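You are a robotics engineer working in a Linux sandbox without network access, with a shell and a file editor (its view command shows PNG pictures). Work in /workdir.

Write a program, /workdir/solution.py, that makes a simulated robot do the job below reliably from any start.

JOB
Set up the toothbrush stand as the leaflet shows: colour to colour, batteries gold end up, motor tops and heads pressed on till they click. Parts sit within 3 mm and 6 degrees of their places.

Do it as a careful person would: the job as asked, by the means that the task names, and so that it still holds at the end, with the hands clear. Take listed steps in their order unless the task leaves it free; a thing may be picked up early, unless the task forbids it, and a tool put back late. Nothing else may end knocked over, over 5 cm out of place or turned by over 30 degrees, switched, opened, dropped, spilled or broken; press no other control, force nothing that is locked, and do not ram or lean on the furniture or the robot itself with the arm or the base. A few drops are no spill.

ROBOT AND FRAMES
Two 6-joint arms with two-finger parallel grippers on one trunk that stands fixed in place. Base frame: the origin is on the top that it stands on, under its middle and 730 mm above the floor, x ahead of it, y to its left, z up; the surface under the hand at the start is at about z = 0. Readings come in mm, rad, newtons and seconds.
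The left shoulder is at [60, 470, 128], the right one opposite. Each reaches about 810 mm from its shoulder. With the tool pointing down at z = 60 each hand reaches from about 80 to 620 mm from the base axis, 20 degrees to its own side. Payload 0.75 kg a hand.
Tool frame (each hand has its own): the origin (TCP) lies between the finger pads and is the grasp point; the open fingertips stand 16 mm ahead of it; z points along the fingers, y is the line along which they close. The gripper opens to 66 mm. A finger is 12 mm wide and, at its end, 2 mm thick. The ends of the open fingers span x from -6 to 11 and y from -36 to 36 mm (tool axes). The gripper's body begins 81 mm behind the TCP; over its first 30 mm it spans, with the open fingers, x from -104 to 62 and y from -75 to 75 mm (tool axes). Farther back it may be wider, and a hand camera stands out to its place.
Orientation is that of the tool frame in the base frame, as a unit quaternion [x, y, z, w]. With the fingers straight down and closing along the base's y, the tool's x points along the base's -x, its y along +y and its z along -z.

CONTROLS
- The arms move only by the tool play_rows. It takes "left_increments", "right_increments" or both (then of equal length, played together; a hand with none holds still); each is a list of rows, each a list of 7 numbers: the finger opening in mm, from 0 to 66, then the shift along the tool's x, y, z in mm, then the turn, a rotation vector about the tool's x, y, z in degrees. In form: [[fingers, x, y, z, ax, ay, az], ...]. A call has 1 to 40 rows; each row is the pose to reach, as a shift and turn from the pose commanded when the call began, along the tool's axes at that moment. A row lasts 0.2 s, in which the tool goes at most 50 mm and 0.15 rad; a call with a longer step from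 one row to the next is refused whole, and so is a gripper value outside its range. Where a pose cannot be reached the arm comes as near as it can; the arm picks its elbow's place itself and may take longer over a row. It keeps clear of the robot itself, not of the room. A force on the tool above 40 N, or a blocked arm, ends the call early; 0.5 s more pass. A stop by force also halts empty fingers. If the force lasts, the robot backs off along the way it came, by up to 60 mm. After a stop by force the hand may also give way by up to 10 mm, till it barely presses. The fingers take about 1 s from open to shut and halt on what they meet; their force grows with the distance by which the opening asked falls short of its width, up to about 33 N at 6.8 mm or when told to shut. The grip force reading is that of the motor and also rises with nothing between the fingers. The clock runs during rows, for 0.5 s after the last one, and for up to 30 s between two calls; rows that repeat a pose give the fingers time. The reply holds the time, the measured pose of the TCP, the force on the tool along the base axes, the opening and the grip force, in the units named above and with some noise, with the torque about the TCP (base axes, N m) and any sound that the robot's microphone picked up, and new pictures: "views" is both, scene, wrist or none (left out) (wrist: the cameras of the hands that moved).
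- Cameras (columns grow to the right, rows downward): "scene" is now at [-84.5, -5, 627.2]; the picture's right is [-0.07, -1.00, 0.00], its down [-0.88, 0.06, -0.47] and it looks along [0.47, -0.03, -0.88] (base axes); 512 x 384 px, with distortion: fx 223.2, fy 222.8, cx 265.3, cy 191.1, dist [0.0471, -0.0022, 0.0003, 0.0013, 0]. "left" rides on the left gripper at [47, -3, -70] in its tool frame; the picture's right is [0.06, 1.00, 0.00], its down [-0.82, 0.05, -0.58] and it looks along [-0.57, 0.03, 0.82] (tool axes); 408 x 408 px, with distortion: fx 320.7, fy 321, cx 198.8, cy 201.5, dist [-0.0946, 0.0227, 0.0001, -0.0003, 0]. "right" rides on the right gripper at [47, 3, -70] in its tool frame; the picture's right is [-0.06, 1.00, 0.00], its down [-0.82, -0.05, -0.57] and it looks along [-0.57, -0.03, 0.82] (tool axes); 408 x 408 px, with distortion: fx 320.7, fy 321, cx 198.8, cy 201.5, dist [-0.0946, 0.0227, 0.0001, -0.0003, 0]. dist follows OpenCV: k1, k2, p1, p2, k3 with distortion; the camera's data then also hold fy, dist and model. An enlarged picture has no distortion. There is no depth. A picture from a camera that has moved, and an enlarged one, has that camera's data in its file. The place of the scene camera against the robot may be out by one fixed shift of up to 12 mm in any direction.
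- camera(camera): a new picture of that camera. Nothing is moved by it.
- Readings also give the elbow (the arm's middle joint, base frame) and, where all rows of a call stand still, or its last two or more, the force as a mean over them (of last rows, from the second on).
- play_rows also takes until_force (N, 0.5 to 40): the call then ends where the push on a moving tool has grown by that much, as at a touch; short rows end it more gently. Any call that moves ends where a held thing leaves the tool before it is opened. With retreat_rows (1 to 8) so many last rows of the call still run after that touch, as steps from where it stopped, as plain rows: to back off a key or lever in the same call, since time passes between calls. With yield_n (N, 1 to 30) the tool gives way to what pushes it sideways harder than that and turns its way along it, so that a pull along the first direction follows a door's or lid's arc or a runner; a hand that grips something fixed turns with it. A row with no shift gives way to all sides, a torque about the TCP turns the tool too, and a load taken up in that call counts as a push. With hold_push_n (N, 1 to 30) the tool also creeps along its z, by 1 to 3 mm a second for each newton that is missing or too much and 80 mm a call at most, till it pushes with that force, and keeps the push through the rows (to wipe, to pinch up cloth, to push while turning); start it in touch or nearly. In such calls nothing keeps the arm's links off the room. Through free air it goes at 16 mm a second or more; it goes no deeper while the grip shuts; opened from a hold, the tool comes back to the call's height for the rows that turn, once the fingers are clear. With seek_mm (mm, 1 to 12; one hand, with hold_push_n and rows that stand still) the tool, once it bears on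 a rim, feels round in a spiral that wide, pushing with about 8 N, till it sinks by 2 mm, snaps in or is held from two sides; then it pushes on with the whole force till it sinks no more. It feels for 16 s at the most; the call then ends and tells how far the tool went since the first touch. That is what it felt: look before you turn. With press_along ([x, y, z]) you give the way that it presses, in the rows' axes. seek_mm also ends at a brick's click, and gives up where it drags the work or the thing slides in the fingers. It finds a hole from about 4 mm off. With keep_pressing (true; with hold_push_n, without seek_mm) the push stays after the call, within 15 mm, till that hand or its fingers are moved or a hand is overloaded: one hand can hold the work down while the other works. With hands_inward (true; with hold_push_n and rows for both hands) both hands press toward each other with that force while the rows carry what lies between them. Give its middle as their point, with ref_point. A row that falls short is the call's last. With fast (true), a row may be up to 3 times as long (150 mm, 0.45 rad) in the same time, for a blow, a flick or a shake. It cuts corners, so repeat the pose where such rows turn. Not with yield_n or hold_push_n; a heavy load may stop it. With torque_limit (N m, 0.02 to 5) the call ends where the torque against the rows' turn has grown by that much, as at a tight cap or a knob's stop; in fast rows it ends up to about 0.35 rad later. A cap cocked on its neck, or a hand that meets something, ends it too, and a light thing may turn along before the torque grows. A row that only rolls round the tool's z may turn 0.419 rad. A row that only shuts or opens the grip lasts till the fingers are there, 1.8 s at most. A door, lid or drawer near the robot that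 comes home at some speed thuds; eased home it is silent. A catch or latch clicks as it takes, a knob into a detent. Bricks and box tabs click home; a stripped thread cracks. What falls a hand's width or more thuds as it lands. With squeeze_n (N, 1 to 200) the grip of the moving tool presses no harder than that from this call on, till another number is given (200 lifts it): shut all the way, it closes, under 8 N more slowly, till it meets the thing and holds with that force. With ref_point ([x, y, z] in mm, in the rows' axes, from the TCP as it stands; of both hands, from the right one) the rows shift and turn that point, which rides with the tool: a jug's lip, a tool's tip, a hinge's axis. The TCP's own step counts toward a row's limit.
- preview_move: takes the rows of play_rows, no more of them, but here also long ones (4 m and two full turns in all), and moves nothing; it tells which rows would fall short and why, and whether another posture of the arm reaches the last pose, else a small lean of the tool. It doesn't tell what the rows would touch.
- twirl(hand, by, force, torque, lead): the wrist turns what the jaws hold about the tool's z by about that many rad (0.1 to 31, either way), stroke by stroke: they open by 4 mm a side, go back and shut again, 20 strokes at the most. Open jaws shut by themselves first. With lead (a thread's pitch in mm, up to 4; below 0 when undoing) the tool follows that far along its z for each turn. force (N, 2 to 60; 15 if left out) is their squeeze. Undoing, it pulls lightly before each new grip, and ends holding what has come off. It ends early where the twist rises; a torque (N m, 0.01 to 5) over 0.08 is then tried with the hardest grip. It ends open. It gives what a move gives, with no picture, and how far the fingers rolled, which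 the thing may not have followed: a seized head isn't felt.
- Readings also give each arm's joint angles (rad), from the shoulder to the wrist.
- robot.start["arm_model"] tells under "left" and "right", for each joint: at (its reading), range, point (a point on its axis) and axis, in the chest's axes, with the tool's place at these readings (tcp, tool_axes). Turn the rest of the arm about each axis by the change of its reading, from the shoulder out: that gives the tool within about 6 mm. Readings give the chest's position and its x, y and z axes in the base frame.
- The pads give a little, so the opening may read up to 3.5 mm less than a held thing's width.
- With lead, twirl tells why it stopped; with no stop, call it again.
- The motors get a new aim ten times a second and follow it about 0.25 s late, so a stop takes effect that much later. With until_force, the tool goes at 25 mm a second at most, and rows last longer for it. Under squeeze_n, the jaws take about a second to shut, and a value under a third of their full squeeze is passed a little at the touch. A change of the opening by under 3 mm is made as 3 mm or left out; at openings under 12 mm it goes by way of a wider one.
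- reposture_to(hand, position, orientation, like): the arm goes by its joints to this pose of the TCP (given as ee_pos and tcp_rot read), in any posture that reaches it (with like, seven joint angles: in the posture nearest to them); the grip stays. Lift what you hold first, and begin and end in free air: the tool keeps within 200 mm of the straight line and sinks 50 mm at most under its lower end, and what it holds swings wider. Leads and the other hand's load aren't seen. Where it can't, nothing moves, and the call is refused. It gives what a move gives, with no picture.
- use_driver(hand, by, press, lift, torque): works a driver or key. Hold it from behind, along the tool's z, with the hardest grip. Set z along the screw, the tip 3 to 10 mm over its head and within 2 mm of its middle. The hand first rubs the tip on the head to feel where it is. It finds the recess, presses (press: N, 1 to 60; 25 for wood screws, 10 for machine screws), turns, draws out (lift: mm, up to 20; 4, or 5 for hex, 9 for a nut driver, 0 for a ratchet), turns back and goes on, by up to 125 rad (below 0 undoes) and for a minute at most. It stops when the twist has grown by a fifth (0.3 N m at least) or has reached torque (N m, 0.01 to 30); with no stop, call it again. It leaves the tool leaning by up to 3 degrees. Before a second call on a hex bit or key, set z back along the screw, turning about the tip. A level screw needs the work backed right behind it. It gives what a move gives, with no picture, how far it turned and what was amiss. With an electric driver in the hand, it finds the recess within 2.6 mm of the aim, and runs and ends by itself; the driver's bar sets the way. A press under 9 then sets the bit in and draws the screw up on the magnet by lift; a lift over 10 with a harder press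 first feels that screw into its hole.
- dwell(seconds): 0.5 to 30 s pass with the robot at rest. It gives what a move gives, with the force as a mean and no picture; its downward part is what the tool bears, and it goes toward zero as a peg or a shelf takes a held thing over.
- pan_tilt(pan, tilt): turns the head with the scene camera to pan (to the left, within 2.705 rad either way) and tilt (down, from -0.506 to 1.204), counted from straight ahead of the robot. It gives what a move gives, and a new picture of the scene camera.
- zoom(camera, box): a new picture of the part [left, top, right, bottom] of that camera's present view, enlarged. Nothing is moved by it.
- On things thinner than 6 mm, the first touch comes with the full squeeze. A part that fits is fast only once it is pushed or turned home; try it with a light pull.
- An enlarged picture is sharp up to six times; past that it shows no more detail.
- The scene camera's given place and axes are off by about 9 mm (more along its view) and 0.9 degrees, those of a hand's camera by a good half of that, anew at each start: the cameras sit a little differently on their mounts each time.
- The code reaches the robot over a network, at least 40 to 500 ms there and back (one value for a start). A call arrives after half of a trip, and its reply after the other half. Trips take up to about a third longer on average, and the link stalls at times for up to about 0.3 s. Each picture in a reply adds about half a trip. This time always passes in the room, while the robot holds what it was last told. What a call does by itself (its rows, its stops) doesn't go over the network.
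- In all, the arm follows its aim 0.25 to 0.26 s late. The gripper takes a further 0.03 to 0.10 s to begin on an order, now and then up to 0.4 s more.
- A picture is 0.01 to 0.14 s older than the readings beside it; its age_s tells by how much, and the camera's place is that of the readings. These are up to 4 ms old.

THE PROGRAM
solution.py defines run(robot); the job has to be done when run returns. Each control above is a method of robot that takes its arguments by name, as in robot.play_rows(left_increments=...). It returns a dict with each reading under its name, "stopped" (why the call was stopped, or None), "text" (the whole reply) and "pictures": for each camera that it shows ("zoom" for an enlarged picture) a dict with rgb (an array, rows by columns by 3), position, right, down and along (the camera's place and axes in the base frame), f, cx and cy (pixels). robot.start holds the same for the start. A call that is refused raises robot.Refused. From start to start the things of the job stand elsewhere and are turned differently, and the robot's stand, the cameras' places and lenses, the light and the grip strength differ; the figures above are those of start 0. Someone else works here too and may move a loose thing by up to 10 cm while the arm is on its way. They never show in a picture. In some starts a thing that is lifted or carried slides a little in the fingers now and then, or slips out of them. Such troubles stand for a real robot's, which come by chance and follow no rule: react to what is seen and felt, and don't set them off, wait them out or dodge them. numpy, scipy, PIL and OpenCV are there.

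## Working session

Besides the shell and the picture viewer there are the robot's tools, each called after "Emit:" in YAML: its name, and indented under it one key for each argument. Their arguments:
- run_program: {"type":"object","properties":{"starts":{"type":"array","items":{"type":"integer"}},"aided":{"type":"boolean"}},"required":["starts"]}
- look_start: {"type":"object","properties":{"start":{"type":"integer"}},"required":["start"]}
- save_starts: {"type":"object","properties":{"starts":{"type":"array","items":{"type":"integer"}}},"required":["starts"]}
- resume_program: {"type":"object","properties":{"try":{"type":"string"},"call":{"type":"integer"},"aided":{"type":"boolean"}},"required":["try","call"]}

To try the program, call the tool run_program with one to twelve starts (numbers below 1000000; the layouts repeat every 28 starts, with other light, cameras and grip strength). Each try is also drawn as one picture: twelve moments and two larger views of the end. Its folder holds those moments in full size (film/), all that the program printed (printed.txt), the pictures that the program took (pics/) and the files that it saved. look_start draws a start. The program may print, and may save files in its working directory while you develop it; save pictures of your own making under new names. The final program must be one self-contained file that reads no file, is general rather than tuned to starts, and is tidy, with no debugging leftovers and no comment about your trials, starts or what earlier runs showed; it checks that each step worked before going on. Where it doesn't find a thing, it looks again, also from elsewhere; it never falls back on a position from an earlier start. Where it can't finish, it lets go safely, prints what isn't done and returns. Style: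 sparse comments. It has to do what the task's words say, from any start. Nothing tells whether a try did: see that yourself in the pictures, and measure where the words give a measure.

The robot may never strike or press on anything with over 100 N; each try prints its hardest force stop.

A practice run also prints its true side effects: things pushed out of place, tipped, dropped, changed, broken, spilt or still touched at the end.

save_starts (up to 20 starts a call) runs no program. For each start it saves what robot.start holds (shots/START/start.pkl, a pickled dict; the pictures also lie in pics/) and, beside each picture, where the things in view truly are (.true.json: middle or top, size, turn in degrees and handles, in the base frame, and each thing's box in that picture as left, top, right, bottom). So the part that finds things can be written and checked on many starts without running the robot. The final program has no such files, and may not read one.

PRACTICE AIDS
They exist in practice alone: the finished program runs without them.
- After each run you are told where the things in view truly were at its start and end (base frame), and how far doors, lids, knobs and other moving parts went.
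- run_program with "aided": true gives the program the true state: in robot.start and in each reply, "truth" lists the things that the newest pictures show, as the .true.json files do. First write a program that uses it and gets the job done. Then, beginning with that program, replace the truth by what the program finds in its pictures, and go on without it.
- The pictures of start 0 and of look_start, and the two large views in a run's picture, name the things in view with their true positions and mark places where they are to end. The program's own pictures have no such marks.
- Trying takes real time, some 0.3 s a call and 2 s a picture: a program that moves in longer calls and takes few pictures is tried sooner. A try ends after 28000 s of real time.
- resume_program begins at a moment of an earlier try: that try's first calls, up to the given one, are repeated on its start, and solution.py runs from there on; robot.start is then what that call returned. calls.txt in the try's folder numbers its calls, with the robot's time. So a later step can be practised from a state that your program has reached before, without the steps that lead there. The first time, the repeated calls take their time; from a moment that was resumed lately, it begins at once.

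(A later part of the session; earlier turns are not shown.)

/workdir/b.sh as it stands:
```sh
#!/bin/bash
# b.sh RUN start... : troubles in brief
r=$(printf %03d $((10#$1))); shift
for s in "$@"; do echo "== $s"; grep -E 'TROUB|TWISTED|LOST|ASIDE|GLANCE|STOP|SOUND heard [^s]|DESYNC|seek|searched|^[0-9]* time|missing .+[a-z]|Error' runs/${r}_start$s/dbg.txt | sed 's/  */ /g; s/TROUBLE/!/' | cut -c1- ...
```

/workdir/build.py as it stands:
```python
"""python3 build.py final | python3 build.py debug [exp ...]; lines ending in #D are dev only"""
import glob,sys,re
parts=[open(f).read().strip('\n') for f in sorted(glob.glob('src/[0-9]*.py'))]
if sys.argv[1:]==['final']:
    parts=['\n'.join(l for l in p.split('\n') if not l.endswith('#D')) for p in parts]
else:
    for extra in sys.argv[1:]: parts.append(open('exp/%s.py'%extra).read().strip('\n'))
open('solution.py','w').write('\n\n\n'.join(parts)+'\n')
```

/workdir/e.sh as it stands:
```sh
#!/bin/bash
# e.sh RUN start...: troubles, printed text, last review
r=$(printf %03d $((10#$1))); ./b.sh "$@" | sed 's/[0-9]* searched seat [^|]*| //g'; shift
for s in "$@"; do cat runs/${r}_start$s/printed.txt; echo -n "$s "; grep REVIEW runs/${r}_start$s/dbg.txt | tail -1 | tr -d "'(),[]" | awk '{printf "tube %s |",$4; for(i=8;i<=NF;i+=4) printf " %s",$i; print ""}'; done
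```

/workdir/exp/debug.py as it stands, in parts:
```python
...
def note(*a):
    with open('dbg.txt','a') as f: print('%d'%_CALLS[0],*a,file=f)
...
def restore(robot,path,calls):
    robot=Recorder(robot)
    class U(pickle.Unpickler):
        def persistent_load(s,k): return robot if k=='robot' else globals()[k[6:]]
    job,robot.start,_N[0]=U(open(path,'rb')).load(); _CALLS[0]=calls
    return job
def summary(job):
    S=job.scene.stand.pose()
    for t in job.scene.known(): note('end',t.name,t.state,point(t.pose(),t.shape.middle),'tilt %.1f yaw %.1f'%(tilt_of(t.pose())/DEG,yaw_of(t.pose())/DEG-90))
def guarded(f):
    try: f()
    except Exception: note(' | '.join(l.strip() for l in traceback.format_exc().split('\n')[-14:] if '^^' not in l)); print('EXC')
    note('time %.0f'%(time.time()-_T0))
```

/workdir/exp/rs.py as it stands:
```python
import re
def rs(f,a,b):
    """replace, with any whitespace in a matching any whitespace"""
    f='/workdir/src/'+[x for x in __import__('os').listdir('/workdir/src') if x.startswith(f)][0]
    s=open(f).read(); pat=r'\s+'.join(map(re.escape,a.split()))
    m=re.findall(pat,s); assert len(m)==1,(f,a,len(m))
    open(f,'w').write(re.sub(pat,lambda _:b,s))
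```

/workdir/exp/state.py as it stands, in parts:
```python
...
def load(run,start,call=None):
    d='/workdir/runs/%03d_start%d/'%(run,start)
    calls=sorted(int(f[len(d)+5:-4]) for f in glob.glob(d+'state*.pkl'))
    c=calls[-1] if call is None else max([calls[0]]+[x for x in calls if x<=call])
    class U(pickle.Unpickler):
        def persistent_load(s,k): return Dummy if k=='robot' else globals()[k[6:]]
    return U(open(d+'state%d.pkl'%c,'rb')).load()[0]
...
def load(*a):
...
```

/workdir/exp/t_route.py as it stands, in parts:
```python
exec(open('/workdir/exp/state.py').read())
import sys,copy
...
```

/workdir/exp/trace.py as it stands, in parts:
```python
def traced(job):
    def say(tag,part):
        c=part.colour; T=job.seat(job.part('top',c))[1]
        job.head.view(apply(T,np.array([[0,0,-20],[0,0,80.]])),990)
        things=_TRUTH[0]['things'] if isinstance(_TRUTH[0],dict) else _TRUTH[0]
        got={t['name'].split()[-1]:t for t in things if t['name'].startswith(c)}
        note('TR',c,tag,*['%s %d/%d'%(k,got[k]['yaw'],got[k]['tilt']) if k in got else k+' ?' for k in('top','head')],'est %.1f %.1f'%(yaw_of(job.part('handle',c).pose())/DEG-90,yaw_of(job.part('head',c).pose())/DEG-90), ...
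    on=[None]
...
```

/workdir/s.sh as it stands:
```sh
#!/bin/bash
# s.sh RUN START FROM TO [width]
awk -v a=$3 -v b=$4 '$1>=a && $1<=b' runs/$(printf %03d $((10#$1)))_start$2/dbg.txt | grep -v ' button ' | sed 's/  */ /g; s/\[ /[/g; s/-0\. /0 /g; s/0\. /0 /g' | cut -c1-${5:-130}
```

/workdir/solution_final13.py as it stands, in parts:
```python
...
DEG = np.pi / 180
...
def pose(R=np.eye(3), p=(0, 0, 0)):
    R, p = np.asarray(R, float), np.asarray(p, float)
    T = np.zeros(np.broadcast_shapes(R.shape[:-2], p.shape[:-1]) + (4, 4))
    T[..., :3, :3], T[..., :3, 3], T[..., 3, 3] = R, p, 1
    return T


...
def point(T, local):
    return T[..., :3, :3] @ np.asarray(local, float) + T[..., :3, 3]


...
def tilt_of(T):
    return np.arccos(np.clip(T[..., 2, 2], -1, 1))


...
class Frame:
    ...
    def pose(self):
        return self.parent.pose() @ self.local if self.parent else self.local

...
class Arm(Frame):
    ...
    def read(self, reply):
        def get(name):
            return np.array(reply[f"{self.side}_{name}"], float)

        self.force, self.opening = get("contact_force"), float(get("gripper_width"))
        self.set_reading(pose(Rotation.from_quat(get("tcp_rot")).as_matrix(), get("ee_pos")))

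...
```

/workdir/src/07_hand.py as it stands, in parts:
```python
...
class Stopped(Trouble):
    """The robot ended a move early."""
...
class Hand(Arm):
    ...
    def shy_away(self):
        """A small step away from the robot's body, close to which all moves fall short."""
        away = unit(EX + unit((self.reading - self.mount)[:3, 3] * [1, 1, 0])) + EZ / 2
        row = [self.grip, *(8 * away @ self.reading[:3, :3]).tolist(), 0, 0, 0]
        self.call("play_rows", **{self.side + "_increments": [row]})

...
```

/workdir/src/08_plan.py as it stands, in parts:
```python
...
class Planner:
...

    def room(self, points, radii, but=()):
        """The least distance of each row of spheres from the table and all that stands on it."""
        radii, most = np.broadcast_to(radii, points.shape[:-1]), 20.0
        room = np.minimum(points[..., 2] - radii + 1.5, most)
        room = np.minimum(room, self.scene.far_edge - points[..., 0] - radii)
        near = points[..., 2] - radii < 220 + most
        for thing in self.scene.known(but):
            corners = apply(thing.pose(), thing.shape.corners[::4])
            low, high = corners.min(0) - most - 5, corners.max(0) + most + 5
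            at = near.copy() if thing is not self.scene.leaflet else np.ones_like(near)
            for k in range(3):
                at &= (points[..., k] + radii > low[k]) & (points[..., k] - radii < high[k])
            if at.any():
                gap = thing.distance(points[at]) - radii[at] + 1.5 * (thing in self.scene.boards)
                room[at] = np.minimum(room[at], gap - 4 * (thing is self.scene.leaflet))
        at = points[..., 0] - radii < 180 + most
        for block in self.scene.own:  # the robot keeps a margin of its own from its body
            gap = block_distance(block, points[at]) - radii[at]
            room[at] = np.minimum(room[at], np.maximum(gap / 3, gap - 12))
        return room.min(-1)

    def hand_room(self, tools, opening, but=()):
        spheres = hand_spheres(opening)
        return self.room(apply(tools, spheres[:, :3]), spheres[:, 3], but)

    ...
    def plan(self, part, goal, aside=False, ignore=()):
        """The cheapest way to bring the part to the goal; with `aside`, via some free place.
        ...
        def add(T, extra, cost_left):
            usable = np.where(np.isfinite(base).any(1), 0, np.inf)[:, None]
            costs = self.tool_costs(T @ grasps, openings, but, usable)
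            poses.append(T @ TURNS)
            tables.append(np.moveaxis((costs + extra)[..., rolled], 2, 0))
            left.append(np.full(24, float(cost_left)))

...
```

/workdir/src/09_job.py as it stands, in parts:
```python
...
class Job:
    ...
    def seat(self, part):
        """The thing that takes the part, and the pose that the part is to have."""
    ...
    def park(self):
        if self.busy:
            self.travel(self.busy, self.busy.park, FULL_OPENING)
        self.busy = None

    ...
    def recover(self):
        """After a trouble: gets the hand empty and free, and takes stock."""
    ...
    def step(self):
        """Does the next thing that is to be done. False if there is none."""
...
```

```bash
cd /workdir && cat > /tmp/ed.py <<'E'
exec(open('exp/rs.py').read())
rs('07','''self.aim, self.grip = aims[first:first + 40][-1], rows[-1, 0]
            if reply["stopped"] or "out of reach" in reply["text"]:
                self.aim = None
                raise Stopped(reply["stopped"] or "out of reach")''','''if reply["stopped"] or "out of reach" in reply["text"]:
                self.aim = None
                if "robot's body" in reply["text"]:
                    self.shy_away()
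                raise Stopped(reply["stopped"] or "out of reach")
            self.aim, self.grip = aims[first:first + 40][-1], rows[-1, 0]''')
E
python3 /tmp/ed.py; sed -n 46,112p src/07_hand.py; grep -n "def restore" -A16 exp/debug.py
cat > exp/e14.py <<'E'
def run(robot):
    def f():
        job=restore(robot,'/workdir/runs/046_start21/state222.pkl',174)
        h=job.hands[0]; h.aim=None; h.grip=0
        note('held',h.held.name, h.reading[:3,3])
        for _ in range(3):
            try: job.recover(); break
            except Trouble as t: note('TROUBLE',t)
        for _ in range(4): job.step()
        job.park(); summary(job)
    guarded(f)
E
python3 build.py debug e14; ls runs/046_start21/state*
```

```text
class Hand(Arm):
    def __init__(self, belief, robot, side):
        super().__init__(belief, robot.start, side)
        self.robot, self.pair = robot, [self]
        self.lag = Lag()
        self.aim = None
        self.grip = self.width = FULL_OPENING
        self.park = pose(DOWN, (250, self.sign * 470, 270))

    def call(self, name, **arguments):
        try:
            reply = getattr(self.robot, name)(**arguments)
        except self.robot.Refused as refusal:
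            self.aim = None
            raise Stopped(refusal) from None
        if self.held and any(word in str(reply.get("heard")) for word in ("snap", "click")):
            self.held.clicked = True
        if name != "zoom":
            for hand in self.pair:
                hand.read(reply)
        return reply

    def resting_aim(self):
        return self.mount @ links(self.q - self.lag.at(self.q, np.zeros(6)))[-1]

    def shy_away(self):
        """A small step away from the robot's body, close to which all moves fall short."""
        away = unit(EX + unit((self.reading - self.mount)[:3, 3] * [1, 1, 0])) + EZ / 2
        row = [self.grip, *(8 * away @ self.reading[:3, :3]).tolist(), 0, 0, 0]
        self.call("play_rows", **{self.side + "_increments": [row]})

    def resync(self):
        """Makes the commanded pose known by commanding the present one outright."""
        for _ in range(4):
            aim = self.resting_aim()
            with contextlib.suppress(Stopped):
                self.call("reposture_to", hand=self.side, position=aim[:3, 3].tolist(),
                          orientation=Rotation.from_matrix(aim[:3, :3]).as_quat().tolist())
                self.aim = aim
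                return
            self.shy_away()
        raise Stopped("the " + self.side + " hand is stuck")

    def play(self, aims, grips, **options):
        """Plays poses for the motors, each with an opening."""
        lead = difference(self.aim, aims[0])
        count = int(max(np.linalg.norm(lead[:3]) / 45, np.linalg.norm(lead[3:]) / 0.14))
        if count:
            shares = np.arange(1, count + 1)[:, None] / (count + 1)
            aims = np.vstack([nudged(self.aim, shares * lead), aims])
            grips = np.r_[[self.grip] * count, grips]
        for first in range(0, len(aims), 40):
            steps = inverse(self.aim) @ aims[first:first + 40]
            rows = np.c_[np.clip(grips[first:first + 40], 0, FULL_OPENING), steps[:, :3, 3],
                         turn_of(steps[:, :3, :3]) / DEG]
            reply = self.call("play_rows", **{self.side + "_increments": rows.tolist()}, **options)
            if reply["stopped"] or "out of reach" in reply["text"]:
                self.aim = None
                if "robot's body" in reply["text"]:
                    self.shy_away()
                raise Stopped(reply["stopped"] or "out of reach")
            self.aim, self.grip = aims[first:first + 40][-1], rows[-1, 0]
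        return reply

    def drive(self, path, speed=1.0, grip=None, free=True):
61:def restore(robot,path,calls):
62-    robot=Recorder(robot)
63-    class U(pickle.Unpickler):
64-        def persistent_load(s,k): return robot if k=='robot' else globals()[k[6:]]
65-    job,robot.start,_N[0]=U(open(path,'rb')).load(); _CALLS[0]=calls
66-    return job
67-def summary(job):
68-    S=job.scene.stand.pose()
69-    for t in job.scene.known(): note('end',t.name,t.state,point(t.pose(),t.shape.middle),'tilt %.1f yaw %.1f'%(tilt_of(t.pose())/DEG,yaw_of(t.pose())/DEG-90))
70-def guarded(f):
71-    try: f()
72-    except Exception: note(' | '.join(l.strip() for l in traceback.format_exc().split('\n')[-14:] if '^^' not in l)); print('EXC')
73-    note('time %.0f'%(time.time()-_T0))
runs/046_start21/state104.pkl
runs/046_start21/state128.pkl
runs/046_start21/state152.pkl
runs/046_start21/state222.pkl
runs/046_start21/state33.pkl
runs/046_start21/state56.pkl
runs/046_start21/state80.pkl
```

Emit:
resume_program:
  try: "046_start21"
  call: 174

```text
start 21: the program ran to its end; ended at 563 s after 129 calls; force stops 0; side effects: none; picture: runs/048_start21/film.png
truly, at the start (base frame, mm): red brush handle middle [276.0, 202.0, 47.0], turned -87.0 degrees; black brush battery middle [272.0, 265.0, 33.0], turned -28.0 degrees; yellow brush handle middle [330.0, 316.0, 47.0], turned -139.0 degrees; black brush battery middle [248.0, 298.0, 33.0], turned 169.0 degrees; green brush handle middle [379.0, 310.0, 47.0], turned 115.0 degrees; black brush battery middle [232.0, 224.0, 33.0], turned 99.0 degrees; blue brush handle middle [219.0, 390.0, 13.0], turned 6.0 degrees; black brush battery middle [328.0, 154.0, 33.0], turned -180.0 degrees; orange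 rinse beaker middle [362.0, 235.0, 46.0], turned -107.0 degrees; teal toothpaste tube middle [372.0, -236.0, 63.0], turned -116.0 degrees; red motor top middle [287.0, -183.0, 21.0], turned 103.0 degrees; red brush head middle [205.0, -354.0, 41.0], turned -90.0 degrees; yellow motor top middle [414.0, -134.0, 13.0], turned 57.0 degrees; yellow brush head middle [204.0, -300.0, 41.0], turned -90.0 degrees; green motor top middle [358.0, -333.0, 21.0], turned 48.0 degrees; green brush head middle [204.0, -246.0, 41.0], turned -90.0 degrees
truly, at the end (base frame, mm): red brush handle middle [241.0, 61.0, 55.0], turned -91.0 degrees; black brush battery middle [272.0, 265.0, 33.0], turned -28.0 degrees; yellow brush handle middle [241.0, 7.0, 55.0], turned -90.0 degrees; black brush battery middle [248.0, 298.0, 33.0], turned 169.0 degrees; green brush handle middle [241.0, -47.0, 55.0], turned -90.0 degrees; black brush battery middle [241.0, 61.0, 83.0], turned 96.0 degrees; blue brush handle middle [241.0, -100.0, 55.0], turned -89.0 degrees; black brush battery middle [241.0, 7.0, 83.0], turned 179.0 degrees; orange rinse beaker middle [302.0, 34.0, 54.0], turned -108.0 degrees; teal toothpaste tube middle [302.0, -74.0, 71.0], turned -90.0 degrees; red motor top middle [289.0, -183.0, 21.0], turned 15.0 degrees; red brush head middle [205.0, -354.0, 41.0], turned -90.0 degrees; yellow motor top middle [414.0, -134.0, 13.0], turned 57.0 degrees; yellow brush head middle [204.0, -300.0, 41.0], turned -90.0 degrees; green motor top middle [357.0, -333.0, 21.0], turned 138.0 degrees; green brush head middle [204.0, -246.0, 41.0], turned -90.0 degrees
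```

```bash
cd /workdir && ./s.sh 48 21 174 262 150 | grep -v "^[0-9]* v[0-9]* True"; head -8 runs/048_start21/calls.txt; sed -n 175,180p runs/048_start21/calls.txt
```

```text
174 held blue handle [245.7 392.6 19.5]
175 REFUSED reposture_to it found no way there; nothing moved
183 hover [0.7 -0.7 5.4 0.3 -0.1 0 ]
184 entered [0.3 -0.1 -0.9 -0.1 -0.4 0 ] [-3.1 4.5 4.7]
203 survey 59 missing []
203 ===== blue handle 162s
205 plan blue handle cost 12.6 left tilt 50 at 15 room 5.2
205 hover at 45
210 plan blue handle cost 12.7 left tilt 59 at 42 room 3.1
210 hover at 45
214 plan blue handle cost 12.3 left tilt 59 at 42 room 3.6
214 hover at 45
222 at grasp [-0.8 0.5 -0.4 0.2 0 0.1]
223 closed 24.6 want 26.0
225 goes to 2 [265. 145. 8.] left 8.0
229 hover [0 -0.1 7.8 0.1 0.2 0.4]
230 entered [-0.9 -0.7 0.2 -0.1 0.1 0 ] [-6.8 5.8 3. ]
233 ===== blue handle 198s
233 plan blue handle cost 3.0 left tilt -15 at 65 room 20.0
233 hover at 45
237 plan blue handle cost 2.9 left tilt -15 at 65 room 20.0
237 hover at 45
243 at grasp [0 0.7 0.1 0 -0.1 0.3]
244 closed 24.4 want 26.0
246 goes to 0 [237.3 -101.2 16.5] left 1.5
250 hover [-2.4 0.9 27.8 0.4 0.1 -0.4]
252 hover [-0.1 0.3 35.2 0 0.2 0 ]
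253 entered [-1.2 -1.7 24. -0.1 -0.3 -0.1] [3.9 -13. 4.1]
254 down [-0.3 -0.8 -1.1 -0.4 -0.2 0.1] [-2.2 6.1 0.7]
257 SET blue handle [0.4 -1. 0.4 0 ] False
257 ===== battery 230s
257 plan battery cost 3.2 left tilt 0 at 42 room 20.0
257 hover at 45
261 plan battery cost 3.2 left tilt 0 at 42 room 20.0
261 hover at 45
1 1.2 s pan_tilt
2 2.6 s reposture_to
3 5.5 s play_rows
4 6.6 s reposture_to
5 10.5 s play_rows
6 10.9 s zoom
7 11.5 s zoom
8 12.1 s zoom
175 340.9 s play_rows
176 342.0 s reposture_to
177 344.1 s play_rows
178 344.5 s zoom
179 350.1 s play_rows
180 350.4 s zoom
```

```bash
cd /workdir && cat > /tmp/t10.py <<'E'
import sys,re,inspect as insp
exec(open('/workdir/exp/state.py').read())
new_room=Planner.room
src=open('src_bak13/08_plan.py').read(); a=src.index('    def room('); b=src.index('    def hand_room')
import textwrap; ns=dict(globals()); exec(textwrap.dedent(src[a:b]),ns); old_room=ns['room']
seen=set(); half=int(sys.argv[1])
for d in sorted(glob.glob('runs/04[0-46]_start*'))[half::2]:
    run,st=map(int,re.match(r'runs/(\d+)_start(\d+)',d).groups())
    if st%28 in seen: continue
    seen.add(st%28)
    for l in open(d+'/dbg.txt'):
        m=re.match(r'(\d+) ===== (.*) \d+s',l)
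        if not m or m.group(2)=='stand': continue
        try: job=load(run,st,int(m.group(1)))
        except Exception as e: print('x',e); break
        for p in job.scene.parts:
            if p.name!=m.group(2) or p.state!='loose': continue
            x=point(p.pose(),p.shape.middle)
            if min(np.hypot(x[0]-60,abs(x[1])-470)-215,np.hypot(x[0]+20,x[1])-200)>0: continue
            c=[]
            for r in (old_room,new_room):
                Planner.room=r; c.append(job.planner.plan(p,job.seat(p)[1])[0])
            print(run,st,m.group(1),p.name,x.round(),'tilt %d'%(tilt_of(p.pose())/DEG),'%.1f %.1f'%tuple(c),flush=True)
E
export OMP_NUM_THREADS=1 OPENBLAS_NUM_THREADS=1; (timeout 560 python3 /tmp/t10.py 0 > /tmp/o0 2>&1 & timeout 560 python3 /tmp/t10.py 1 > /tmp/o1 2>&1; wait); cat /tmp/o0 /tmp/o1 | wc -l; cat /tmp/o0 /tmp/o1 | awk '{d=$NF-$(NF-1); if (d>0.4 || $NF=="inf" || $NF>12) print}' | head -50
```

```text
79
40 46 590 red head [ 213. -365.   42.] tilt 0 5.7 7.0
40 60 195 battery [199. 383.  32.] tilt 0 3.8 5.5
40 60 195 battery [208. 453.  33.] tilt 0 5.8 6.8
40 60 215 battery [199. 383.  32.] tilt 0 3.8 5.5
40 60 215 battery [208. 453.  33.] tilt 0 5.8 6.8
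40 60 236 battery [199. 383.  32.] tilt 0 3.8 5.5
40 60 236 battery [208. 453.  33.] tilt 0 5.8 6.9
40 60 256 battery [208. 452.  33.] tilt 0 5.8 7.0
41 64 187 battery [223. 428.  33.] tilt 0 3.5 5.4
41 64 207 battery [223. 427.  33.] tilt 0 3.5 5.3
41 64 227 battery [223. 427.  33.] tilt 0 3.5 5.3
41 64 247 battery [223. 427.  33.] tilt 0 3.5 5.3
41 66 691 red head [ 203. -363.   41.] tilt 0 7.0 7.7
42 68 167 yellow handle [220. 505.  47.] tilt 0 2.0 4.9
42 68 187 battery [210. 371.  33.] tilt 0 3.3 3.7
42 70 637 red head [ 216. -364.   41.] tilt 0 4.5 7.0
43 84 173 battery [207. 382.   8.] tilt 87 18.9 19.0
43 84 194 battery [207. 382.   8.] tilt 87 18.9 19.1
43 84 214 battery [207. 382.   8.] tilt 87 19.0 19.1
43 84 236 battery [207. 382.   8.] tilt 87 19.1 19.2
43 84 261 battery [251. 399.   8.] tilt 89 8.2 8.9
43 84 628 red head [ 200. -366.   41.] tilt 0 7.0 8.3
46 21 152 blue handle [212. 389.  14.] tilt 92 15.5 15.9
41 63 662 red head [ 213. -361.   41.] tilt 0 4.9 7.4
41 65 485 red top [ 47. -62.  15.] tilt 87 11.2 12.5
42 71 257 battery [267. 477.  18.] tilt 98 12.3 12.3
42 71 277 battery [267. 477.  18.] tilt 98 12.3 12.3
42 71 297 battery [267. 477.  18.] tilt 98 12.4 12.4
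42 71 316 battery [267. 477.  18.] tilt 98 12.8 12.8
42 71 336 battery [267. 477.  18.] tilt 98 12.8 12.8
46 22 303 battery [205. 471.  13.] tilt 98 14.2 16.0
```

```bash
cd /workdir && cp -r src src_bak14 && python3 lint.py && cp solution.py solution_final14.py && python3 build.py debug e8
```

```text
2756 lines; comments 26 ; lengths >100: 0 >110: 0 >120: 0
unused arg rate _
unused arg slopes self
```

Emit:
run_program:
  starts: [22,48,49,50,51,53]

```text
start 22: the program ran to its end; ended at 1552 s after 992 calls; force stops 0; side effects: none; picture: runs/049_start22/film.png
truly, at the start (base frame, mm): red brush handle middle [279.0, 307.0, 47.0], turned -90.0 degrees; black brush battery middle [281.0, 402.0, 33.0], turned -148.0 degrees; yellow brush handle middle [353.0, 412.0, 47.0], turned -65.0 degrees; black brush battery middle [325.0, 330.0, 33.0], turned 76.0 degrees; green brush handle middle [318.0, 249.0, 47.0], turned 0.0 degrees; black brush battery middle [208.0, 473.0, 7.0], turned 0.0 degrees; blue brush handle middle [280.0, 441.0, 47.0], turned 171.0 degrees; black brush battery middle [409.0, 364.0, 25.0], turned -36.0 degrees; orange rinse beaker middle [387.0, 275.0, 46.0], turned 153.0 degrees; teal toothpaste tube middle [389.0, -144.0, 63.0], turned -113.0 degrees; red motor top middle [311.0, -111.0, 21.0], turned -47.0 degrees; red brush head middle [213.0, -261.0, 41.0], turned -90.0 degrees; yellow motor top middle [327.0, -261.0, 21.0], turned 52.0 degrees; yellow brush head middle [213.0, -207.0, 41.0], turned -90.0 degrees; green motor top middle [370.0, -78.0, 21.0], turned 83.0 degrees; green brush head middle [213.0, -153.0, 41.0], turned -90.0 degrees
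truly, at the end (base frame, mm): red brush handle middle [241.0, 161.0, 55.0], turned -90.0 degrees; yellow brush handle middle [241.0, 107.0, 55.0], turned -89.0 degrees; black brush battery middle [241.0, 107.0, 83.0], turned 73.0 degrees; green brush handle middle [241.0, 53.0, 55.0], turned -90.0 degrees; black brush battery middle [208.0, 473.0, 7.0], turned 0.0 degrees; blue brush handle middle [241.0, -1.0, 55.0], turned -90.0 degrees; black brush battery middle [240.0, 161.0, 83.0], turned -45.0 degrees; orange rinse beaker middle [303.0, 133.0, 54.0], turned 151.0 degrees; teal toothpaste tube middle [303.0, 27.0, 71.0], turned -92.0 degrees; red motor top middle [241.0, 161.0, 124.0], turned -77.0 degrees; red brush head middle [150.0, 2.0, 33.0], turned -91.0 degrees; yellow motor top middle [241.0, 107.0, 124.0], turned -141.0 degrees; yellow brush head middle [239.0, 107.0, 171.0], turned -91.0 degrees; green motor top middle [241.0, 53.0, 124.0], turned -8.0 degrees; green brush head middle [240.0, 53.0, 171.0], turned -91.0 degrees; blue motor top middle [315.0, -181.0, 21.0], turned -146.0 degrees
Not done: the blue top is not in its place.
Not done: the red head is not in its place.
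Not done: the blue head is not in its place.
Not done: the battery is not in its place.

start 48: the program ran to its end; ended at 1559 s after 1071 calls; force stops 0; side effects: none; picture: runs/049_start48/film.png
truly, at the start (base frame, mm): red brush handle middle [236.0, 318.0, 47.0], turned -121.0 degrees; black brush battery middle [341.0, 424.0, 33.0], turned 148.0 degrees; yellow brush handle middle [254.0, 429.0, 47.0], turned 20.0 degrees; black brush battery middle [333.0, 383.0, 33.0], turned -19.0 degrees; green brush handle middle [412.0, 191.0, 13.0], turned 3.0 degrees; black brush battery middle [194.0, 337.0, 33.0], turned 1.0 degrees; blue brush handle middle [338.0, 334.0, 47.0], turned -116.0 degrees; black brush battery middle [240.0, 250.0, 33.0], turned 26.0 degrees; orange rinse beaker middle [455.0, 364.0, 26.0], turned 103.0 degrees; teal toothpaste tube middle [355.0, 7.0, 11.0], turned -4.0 degrees; red motor top middle [133.0, -181.0, 13.0], turned 55.0 degrees; red brush head middle [213.0, -261.0, 41.0], turned -90.0 degrees; yellow motor top middle [375.0, -261.0, 21.0], turned 106.0 degrees; yellow brush head middle [213.0, -207.0, 41.0], turned -90.0 degrees; green motor top middle [324.0, -197.0, 21.0], turned -166.0 degrees; green brush head middle [213.0, -153.0, 41.0], turned -90.0 degrees
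truly, at the end (base frame, mm): red brush handle middle [241.0, 161.0, 55.0], turned -93.0 degrees; black brush battery middle [241.0, -1.0, 83.0], turned 139.0 degrees; yellow brush handle middle [241.0, 107.0, 55.0], turned -91.0 degrees; black brush battery middle [240.0, 53.0, 83.0], turned -24.0 degrees; green brush handle middle [241.0, 53.0, 55.0], turned -90.0 degrees; black brush battery middle [241.0, 107.0, 83.0], turned -3.0 degrees; blue brush handle middle [241.0, -1.0, 55.0], turned -89.0 degrees; black brush battery middle [241.0, 161.0, 83.0], turned 22.0 degrees; orange rinse beaker middle [303.0, 133.0, 54.0], turned 117.0 degrees; teal toothpaste tube middle [358.0, -108.0, 63.0], turned 150.0 degrees; red motor top middle [241.0, 161.0, 124.0], turned -19.0 degrees; red brush head middle [239.0, 160.0, 171.0], turned -90.0 degrees; yellow motor top middle [241.0, 107.0, 124.0], turned -73.0 degrees; yellow brush head middle [239.0, 107.0, 171.0], turned -88.0 degrees; green motor top middle [241.0, 53.0, 124.0], turned -24.0 degrees; green brush head middle [239.0, 53.0, 171.0], turned -88.0 degrees
Not done: the tube is not in its place.

start 49: the program ran to its end; ended at 1326 s after 759 calls; force stops 0; side effects: none; picture: runs/049_start49/film.png
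truly, at the start (base frame, mm): red brush handle middle [276.0, 202.0, 47.0], turned -87.0 degrees; black brush battery middle [272.0, 265.0, 33.0], turned -28.0 degrees; yellow brush handle middle [330.0, 316.0, 47.0], turned -139.0 degrees; black brush battery middle [248.0, 298.0, 33.0], turned 169.0 degrees; green brush handle middle [379.0, 310.0, 47.0], turned 115.0 degrees; black brush battery middle [232.0, 224.0, 33.0], turned 99.0 degrees; blue brush handle middle [219.0, 390.0, 13.0], turned 6.0 degrees; black brush battery middle [328.0, 154.0, 33.0], turned -180.0 degrees; orange rinse beaker middle [362.0, 235.0, 46.0], turned -107.0 degrees; teal toothpaste tube middle [372.0, -236.0, 63.0], turned -116.0 degrees; red motor top middle [287.0, -183.0, 21.0], turned 103.0 degrees; red brush head middle [205.0, -354.0, 41.0], turned -90.0 degrees; yellow motor top middle [414.0, -134.0, 13.0], turned 57.0 degrees; yellow brush head middle [204.0, -300.0, 41.0], turned -90.0 degrees; green motor top middle [358.0, -333.0, 21.0], turned 48.0 degrees; green brush head middle [204.0, -246.0, 41.0], turned -90.0 degrees
truly, at the end (base frame, mm): red brush handle middle [241.0, 61.0, 55.0], turned -90.0 degrees; yellow brush handle middle [241.0, 7.0, 55.0], turned -89.0 degrees; green brush handle middle [241.0, -47.0, 55.0], turned -90.0 degrees; blue brush handle middle [241.0, -101.0, 55.0], turned -91.0 degrees; black brush battery middle [241.0, 61.0, 83.0], turned 166.0 degrees; orange rinse beaker middle [304.0, 34.0, 54.0], turned -107.0 degrees; teal toothpaste tube middle [302.0, -74.0, 71.0], turned -90.0 degrees; red motor top middle [241.0, 61.0, 124.0], turned -173.0 degrees; red brush head middle [240.0, 61.0, 171.0], turned -91.0 degrees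; yellow motor top middle [241.0, 7.0, 124.0], turned 101.0 degrees; yellow brush head middle [239.0, 7.0, 171.0], turned -90.0 degrees; green motor top middle [241.0, -47.0, 124.0], turned -46.0 degrees; green brush head middle [239.0, -46.0, 172.0], turned -91.0 degrees; blue motor top middle [241.0, -101.0, 124.0], turned 2.0 degrees; blue brush head middle [239.0, -101.0, 171.0], turned -91.0 degrees; brush head board middle [275.0, -271.0, 11.0], turned -90.0 degrees

start 50: the program ran to its end; ended at 1286 s after 780 calls; force stops 0; side effects: none; picture: runs/049_start50/film.png
truly, at the start (base frame, mm): red brush handle middle [279.0, 307.0, 47.0], turned -90.0 degrees; black brush battery middle [280.0, 402.0, 33.0], turned -148.0 degrees; yellow brush handle middle [352.0, 412.0, 47.0], turned -65.0 degrees; black brush battery middle [325.0, 330.0, 33.0], turned 76.0 degrees; green brush handle middle [318.0, 249.0, 47.0], turned 0.0 degrees; black brush battery middle [208.0, 473.0, 7.0], turned 0.0 degrees; blue brush handle middle [280.0, 441.0, 47.0], turned 171.0 degrees; black brush battery middle [409.0, 364.0, 25.0], turned -36.0 degrees; orange rinse beaker middle [387.0, 275.0, 46.0], turned 153.0 degrees; teal toothpaste tube middle [389.0, -144.0, 63.0], turned -113.0 degrees; red motor top middle [311.0, -111.0, 21.0], turned -47.0 degrees; red brush head middle [213.0, -261.0, 41.0], turned -90.0 degrees; yellow motor top middle [327.0, -261.0, 21.0], turned 52.0 degrees; yellow brush head middle [213.0, -207.0, 41.0], turned -90.0 degrees; green motor top middle [370.0, -78.0, 21.0], turned 83.0 degrees; green brush head middle [213.0, -153.0, 41.0], turned -90.0 degrees
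truly, at the end (base frame, mm): red brush handle middle [240.0, 161.0, 55.0], turned -93.0 degrees; yellow brush handle middle [241.0, 107.0, 55.0], turned -89.0 degrees; black brush battery middle [241.0, 54.0, 83.0], turned 56.0 degrees; green brush handle middle [241.0, 53.0, 55.0], turned -89.0 degrees; blue brush handle middle [241.0, -1.0, 55.0], turned -88.0 degrees; black brush battery middle [240.0, 161.0, 83.0], turned -43.0 degrees; orange rinse beaker middle [303.0, 134.0, 54.0], turned 146.0 degrees; teal toothpaste tube middle [302.0, 27.0, 71.0], turned -91.0 degrees; red motor top middle [240.0, 161.0, 124.0], turned -66.0 degrees; red brush head middle [239.0, 161.0, 171.0], turned -88.0 degrees; yellow motor top middle [241.0, 107.0, 124.0], turned -116.0 degrees; yellow brush head middle [239.0, 107.0, 171.0], turned -88.0 degrees; green motor top middle [241.0, 53.0, 124.0], turned -1.0 degrees; green brush head middle [239.0, 53.0, 171.0], turned -87.0 degrees; blue motor top middle [241.0, -1.0, 124.0], turned -123.0 degrees; blue brush head middle [239.0, -1.0, 171.0], turned -91.0 degrees

start 51: the program ran to its end; ended at 1274 s after 788 calls; force stops 0; side effects: none; picture: runs/049_start51/film.png
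truly, at the start (base frame, mm): red brush handle middle [340.0, 401.0, 47.0], turned -87.0 degrees; black brush battery middle [358.0, 450.0, 33.0], turned -130.0 degrees; yellow brush handle middle [299.0, 589.0, 13.0], turned -179.0 degrees; black brush battery middle [391.0, 432.0, 33.0], turned 27.0 degrees; green brush handle middle [235.0, 605.0, 13.0], turned 3.0 degrees; black brush battery middle [390.0, 464.0, 33.0], turned 48.0 degrees; blue brush handle middle [388.0, 544.0, 47.0], turned -86.0 degrees; black brush battery middle [239.0, 351.0, 33.0], turned 58.0 degrees; orange rinse beaker middle [423.0, 352.0, 46.0], turned -49.0 degrees; teal toothpaste tube middle [444.0, 4.0, 63.0], turned -68.0 degrees; red motor top middle [359.0, -164.0, 21.0], turned -1.0 degrees; red brush head middle [263.0, -161.0, 41.0], turned -90.0 degrees; yellow motor top middle [428.0, -119.0, 21.0], turned 30.0 degrees; yellow brush head middle [263.0, -107.0, 41.0], turned -90.0 degrees; green motor top middle [248.0, 65.0, 13.0], turned 72.0 degrees; green brush head middle [263.0, -53.0, 41.0], turned -90.0 degrees
truly, at the end (base frame, mm): red brush handle middle [291.0, 261.0, 55.0], turned -90.0 degrees; black brush battery middle [291.0, 207.0, 83.0], turned -139.0 degrees; yellow brush handle middle [291.0, 207.0, 55.0], turned -92.0 degrees; black brush battery middle [291.0, 152.0, 83.0], turned 36.0 degrees; green brush handle middle [291.0, 153.0, 55.0], turned -89.0 degrees; black brush battery middle [291.0, 100.0, 83.0], turned 54.0 degrees; blue brush handle middle [291.0, 99.0, 55.0], turned -90.0 degrees; black brush battery middle [292.0, 261.0, 83.0], turned 41.0 degrees; orange rinse beaker middle [353.0, 235.0, 54.0], turned -43.0 degrees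; teal toothpaste tube middle [354.0, 125.0, 71.0], turned -90.0 degrees; red motor top middle [291.0, 261.0, 124.0], turned -95.0 degrees; red brush head middle [289.0, 261.0, 171.0], turned -92.0 degrees; yellow motor top middle [291.0, 207.0, 124.0], turned -123.0 degrees; yellow brush head middle [289.0, 207.0, 171.0], turned -89.0 degrees; green motor top middle [291.0, 153.0, 124.0], turned 97.0 degrees; green brush head middle [289.0, 153.0, 171.0], turned -87.0 degrees

start 53: the program ran to its end; ended at 1512 s after 817 calls; force stops 0; side effects: none; picture: runs/049_start53/film.png
truly, at the start (base frame, mm): red brush handle middle [313.0, 352.0, 47.0], turned -40.0 degrees; black brush battery middle [347.0, 449.0, 33.0], turned 157.0 degrees; yellow brush handle middle [330.0, 499.0, 47.0], turned -27.0 degrees; black brush battery middle [394.0, 425.0, 33.0], turned 128.0 degrees; green brush handle middle [425.0, 366.0, 47.0], turned -51.0 degrees; black brush battery middle [265.0, 363.0, 33.0], turned -90.0 degrees; blue brush handle middle [394.0, 551.0, 13.0], turned 179.0 degrees; black brush battery middle [215.0, 309.0, 25.0], turned 143.0 degrees; orange rinse beaker middle [428.0, 225.0, 26.0], turned 173.0 degrees; teal toothpaste tube middle [351.0, -208.0, 63.0], turned 45.0 degrees; red motor top middle [237.0, 1.0, 13.0], turned 97.0 degrees; red brush head middle [263.0, -211.0, 41.0], turned -90.0 degrees; yellow motor top middle [495.0, -92.0, 13.0], turned -138.0 degrees; yellow brush head middle [263.0, -157.0, 41.0], turned -90.0 degrees; green motor top middle [350.0, -56.0, 21.0], turned -17.0 degrees; green brush head middle [263.0, -103.0, 41.0], turned -90.0 degrees
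truly, at the end (base frame, mm): red brush handle middle [291.0, 211.0, 55.0], turned -92.0 degrees; black brush battery middle [291.0, 157.0, 83.0], turned 147.0 degrees; yellow brush handle middle [291.0, 157.0, 55.0], turned -92.0 degrees; black brush battery middle [291.0, 212.0, 83.0], turned 123.0 degrees; green brush handle middle [291.0, 103.0, 55.0], turned -92.0 degrees; black brush battery middle [291.0, 103.0, 83.0], turned -100.0 degrees; blue brush handle middle [291.0, 49.0, 55.0], turned -92.0 degrees; orange rinse beaker middle [353.0, 185.0, 54.0], turned 57.0 degrees; teal toothpaste tube middle [353.0, 77.0, 71.0], turned -89.0 degrees; red motor top middle [291.0, 211.0, 124.0], turned -139.0 degrees; red brush head middle [289.0, 211.0, 171.0], turned -89.0 degrees; yellow motor top middle [291.0, 157.0, 124.0], turned -136.0 degrees; yellow brush head middle [289.0, 157.0, 171.0], turned -88.0 degrees; green motor top middle [291.0, 103.0, 124.0], turned -74.0 degrees; green brush head middle [289.0, 103.0, 171.0], turned -88.0 degrees; blue motor top middle [291.0, 49.0, 124.0], turned -71.0 degrees
```

```bash
cd /workdir; ls; wc -l src/*.py; ./e.sh 49 22 48 | cut -c1-220 | head -120
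```

```text
__pycache__
b.sh
build.py
e.sh
exp
h.sh
lint.py
mont.py
pics
r.sh
res.sh
roll.sh
runs
s.sh
shots
solution.py
solution_final13.py
solution_final14.py
src
src_bak10
src_bak11
src_bak12
src_bak13
src_bak14
src_bak8
src_bak9
st.py
start0
tr.sh
v.py
    96 src/01_base.py
   224 src/02_shapes.py
   328 src/03_vision.py
    78 src/04_belief.py
   129 src/05_arm.py
   566 src/06_scene.py
   237 src/07_hand.py
   389 src/08_plan.py
   734 src/09_job.py
  2781 total
== 22
20 survey 1 missing ['battery'] | 179 GLANCE battery 57 | 179 ! the battery has been moved | 196 LOST battery | 262 ! no grasp for the battery | (+11) 756 ! the red head has gone | 773 survey 186 missing ['red head'] | (
== 48
61 ! no grasp for the tube | (+10) 453 GLANCE tube 88 | 453 ! the tube has been moved | 470 LOST tube | 1057 TWISTED red handle [0.5 4.3] [-2.7 0.9] | 1070 TWISTED yellow handle [-0.3 3.8] [-0.6 2.9] | 1071 time 1330 | 
Not done: the blue top is not in its place.
Not done: the red head is not in its place.
Not done: the blue head is not in its place.
Not done: the battery is not in its place.
22 tube -1.2 | 0.4 -0.1 0.0 -0.3 -1.6 -0.6
Not done: the tube is not in its place.
48 tube handle | handle handle handle head head head head
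```

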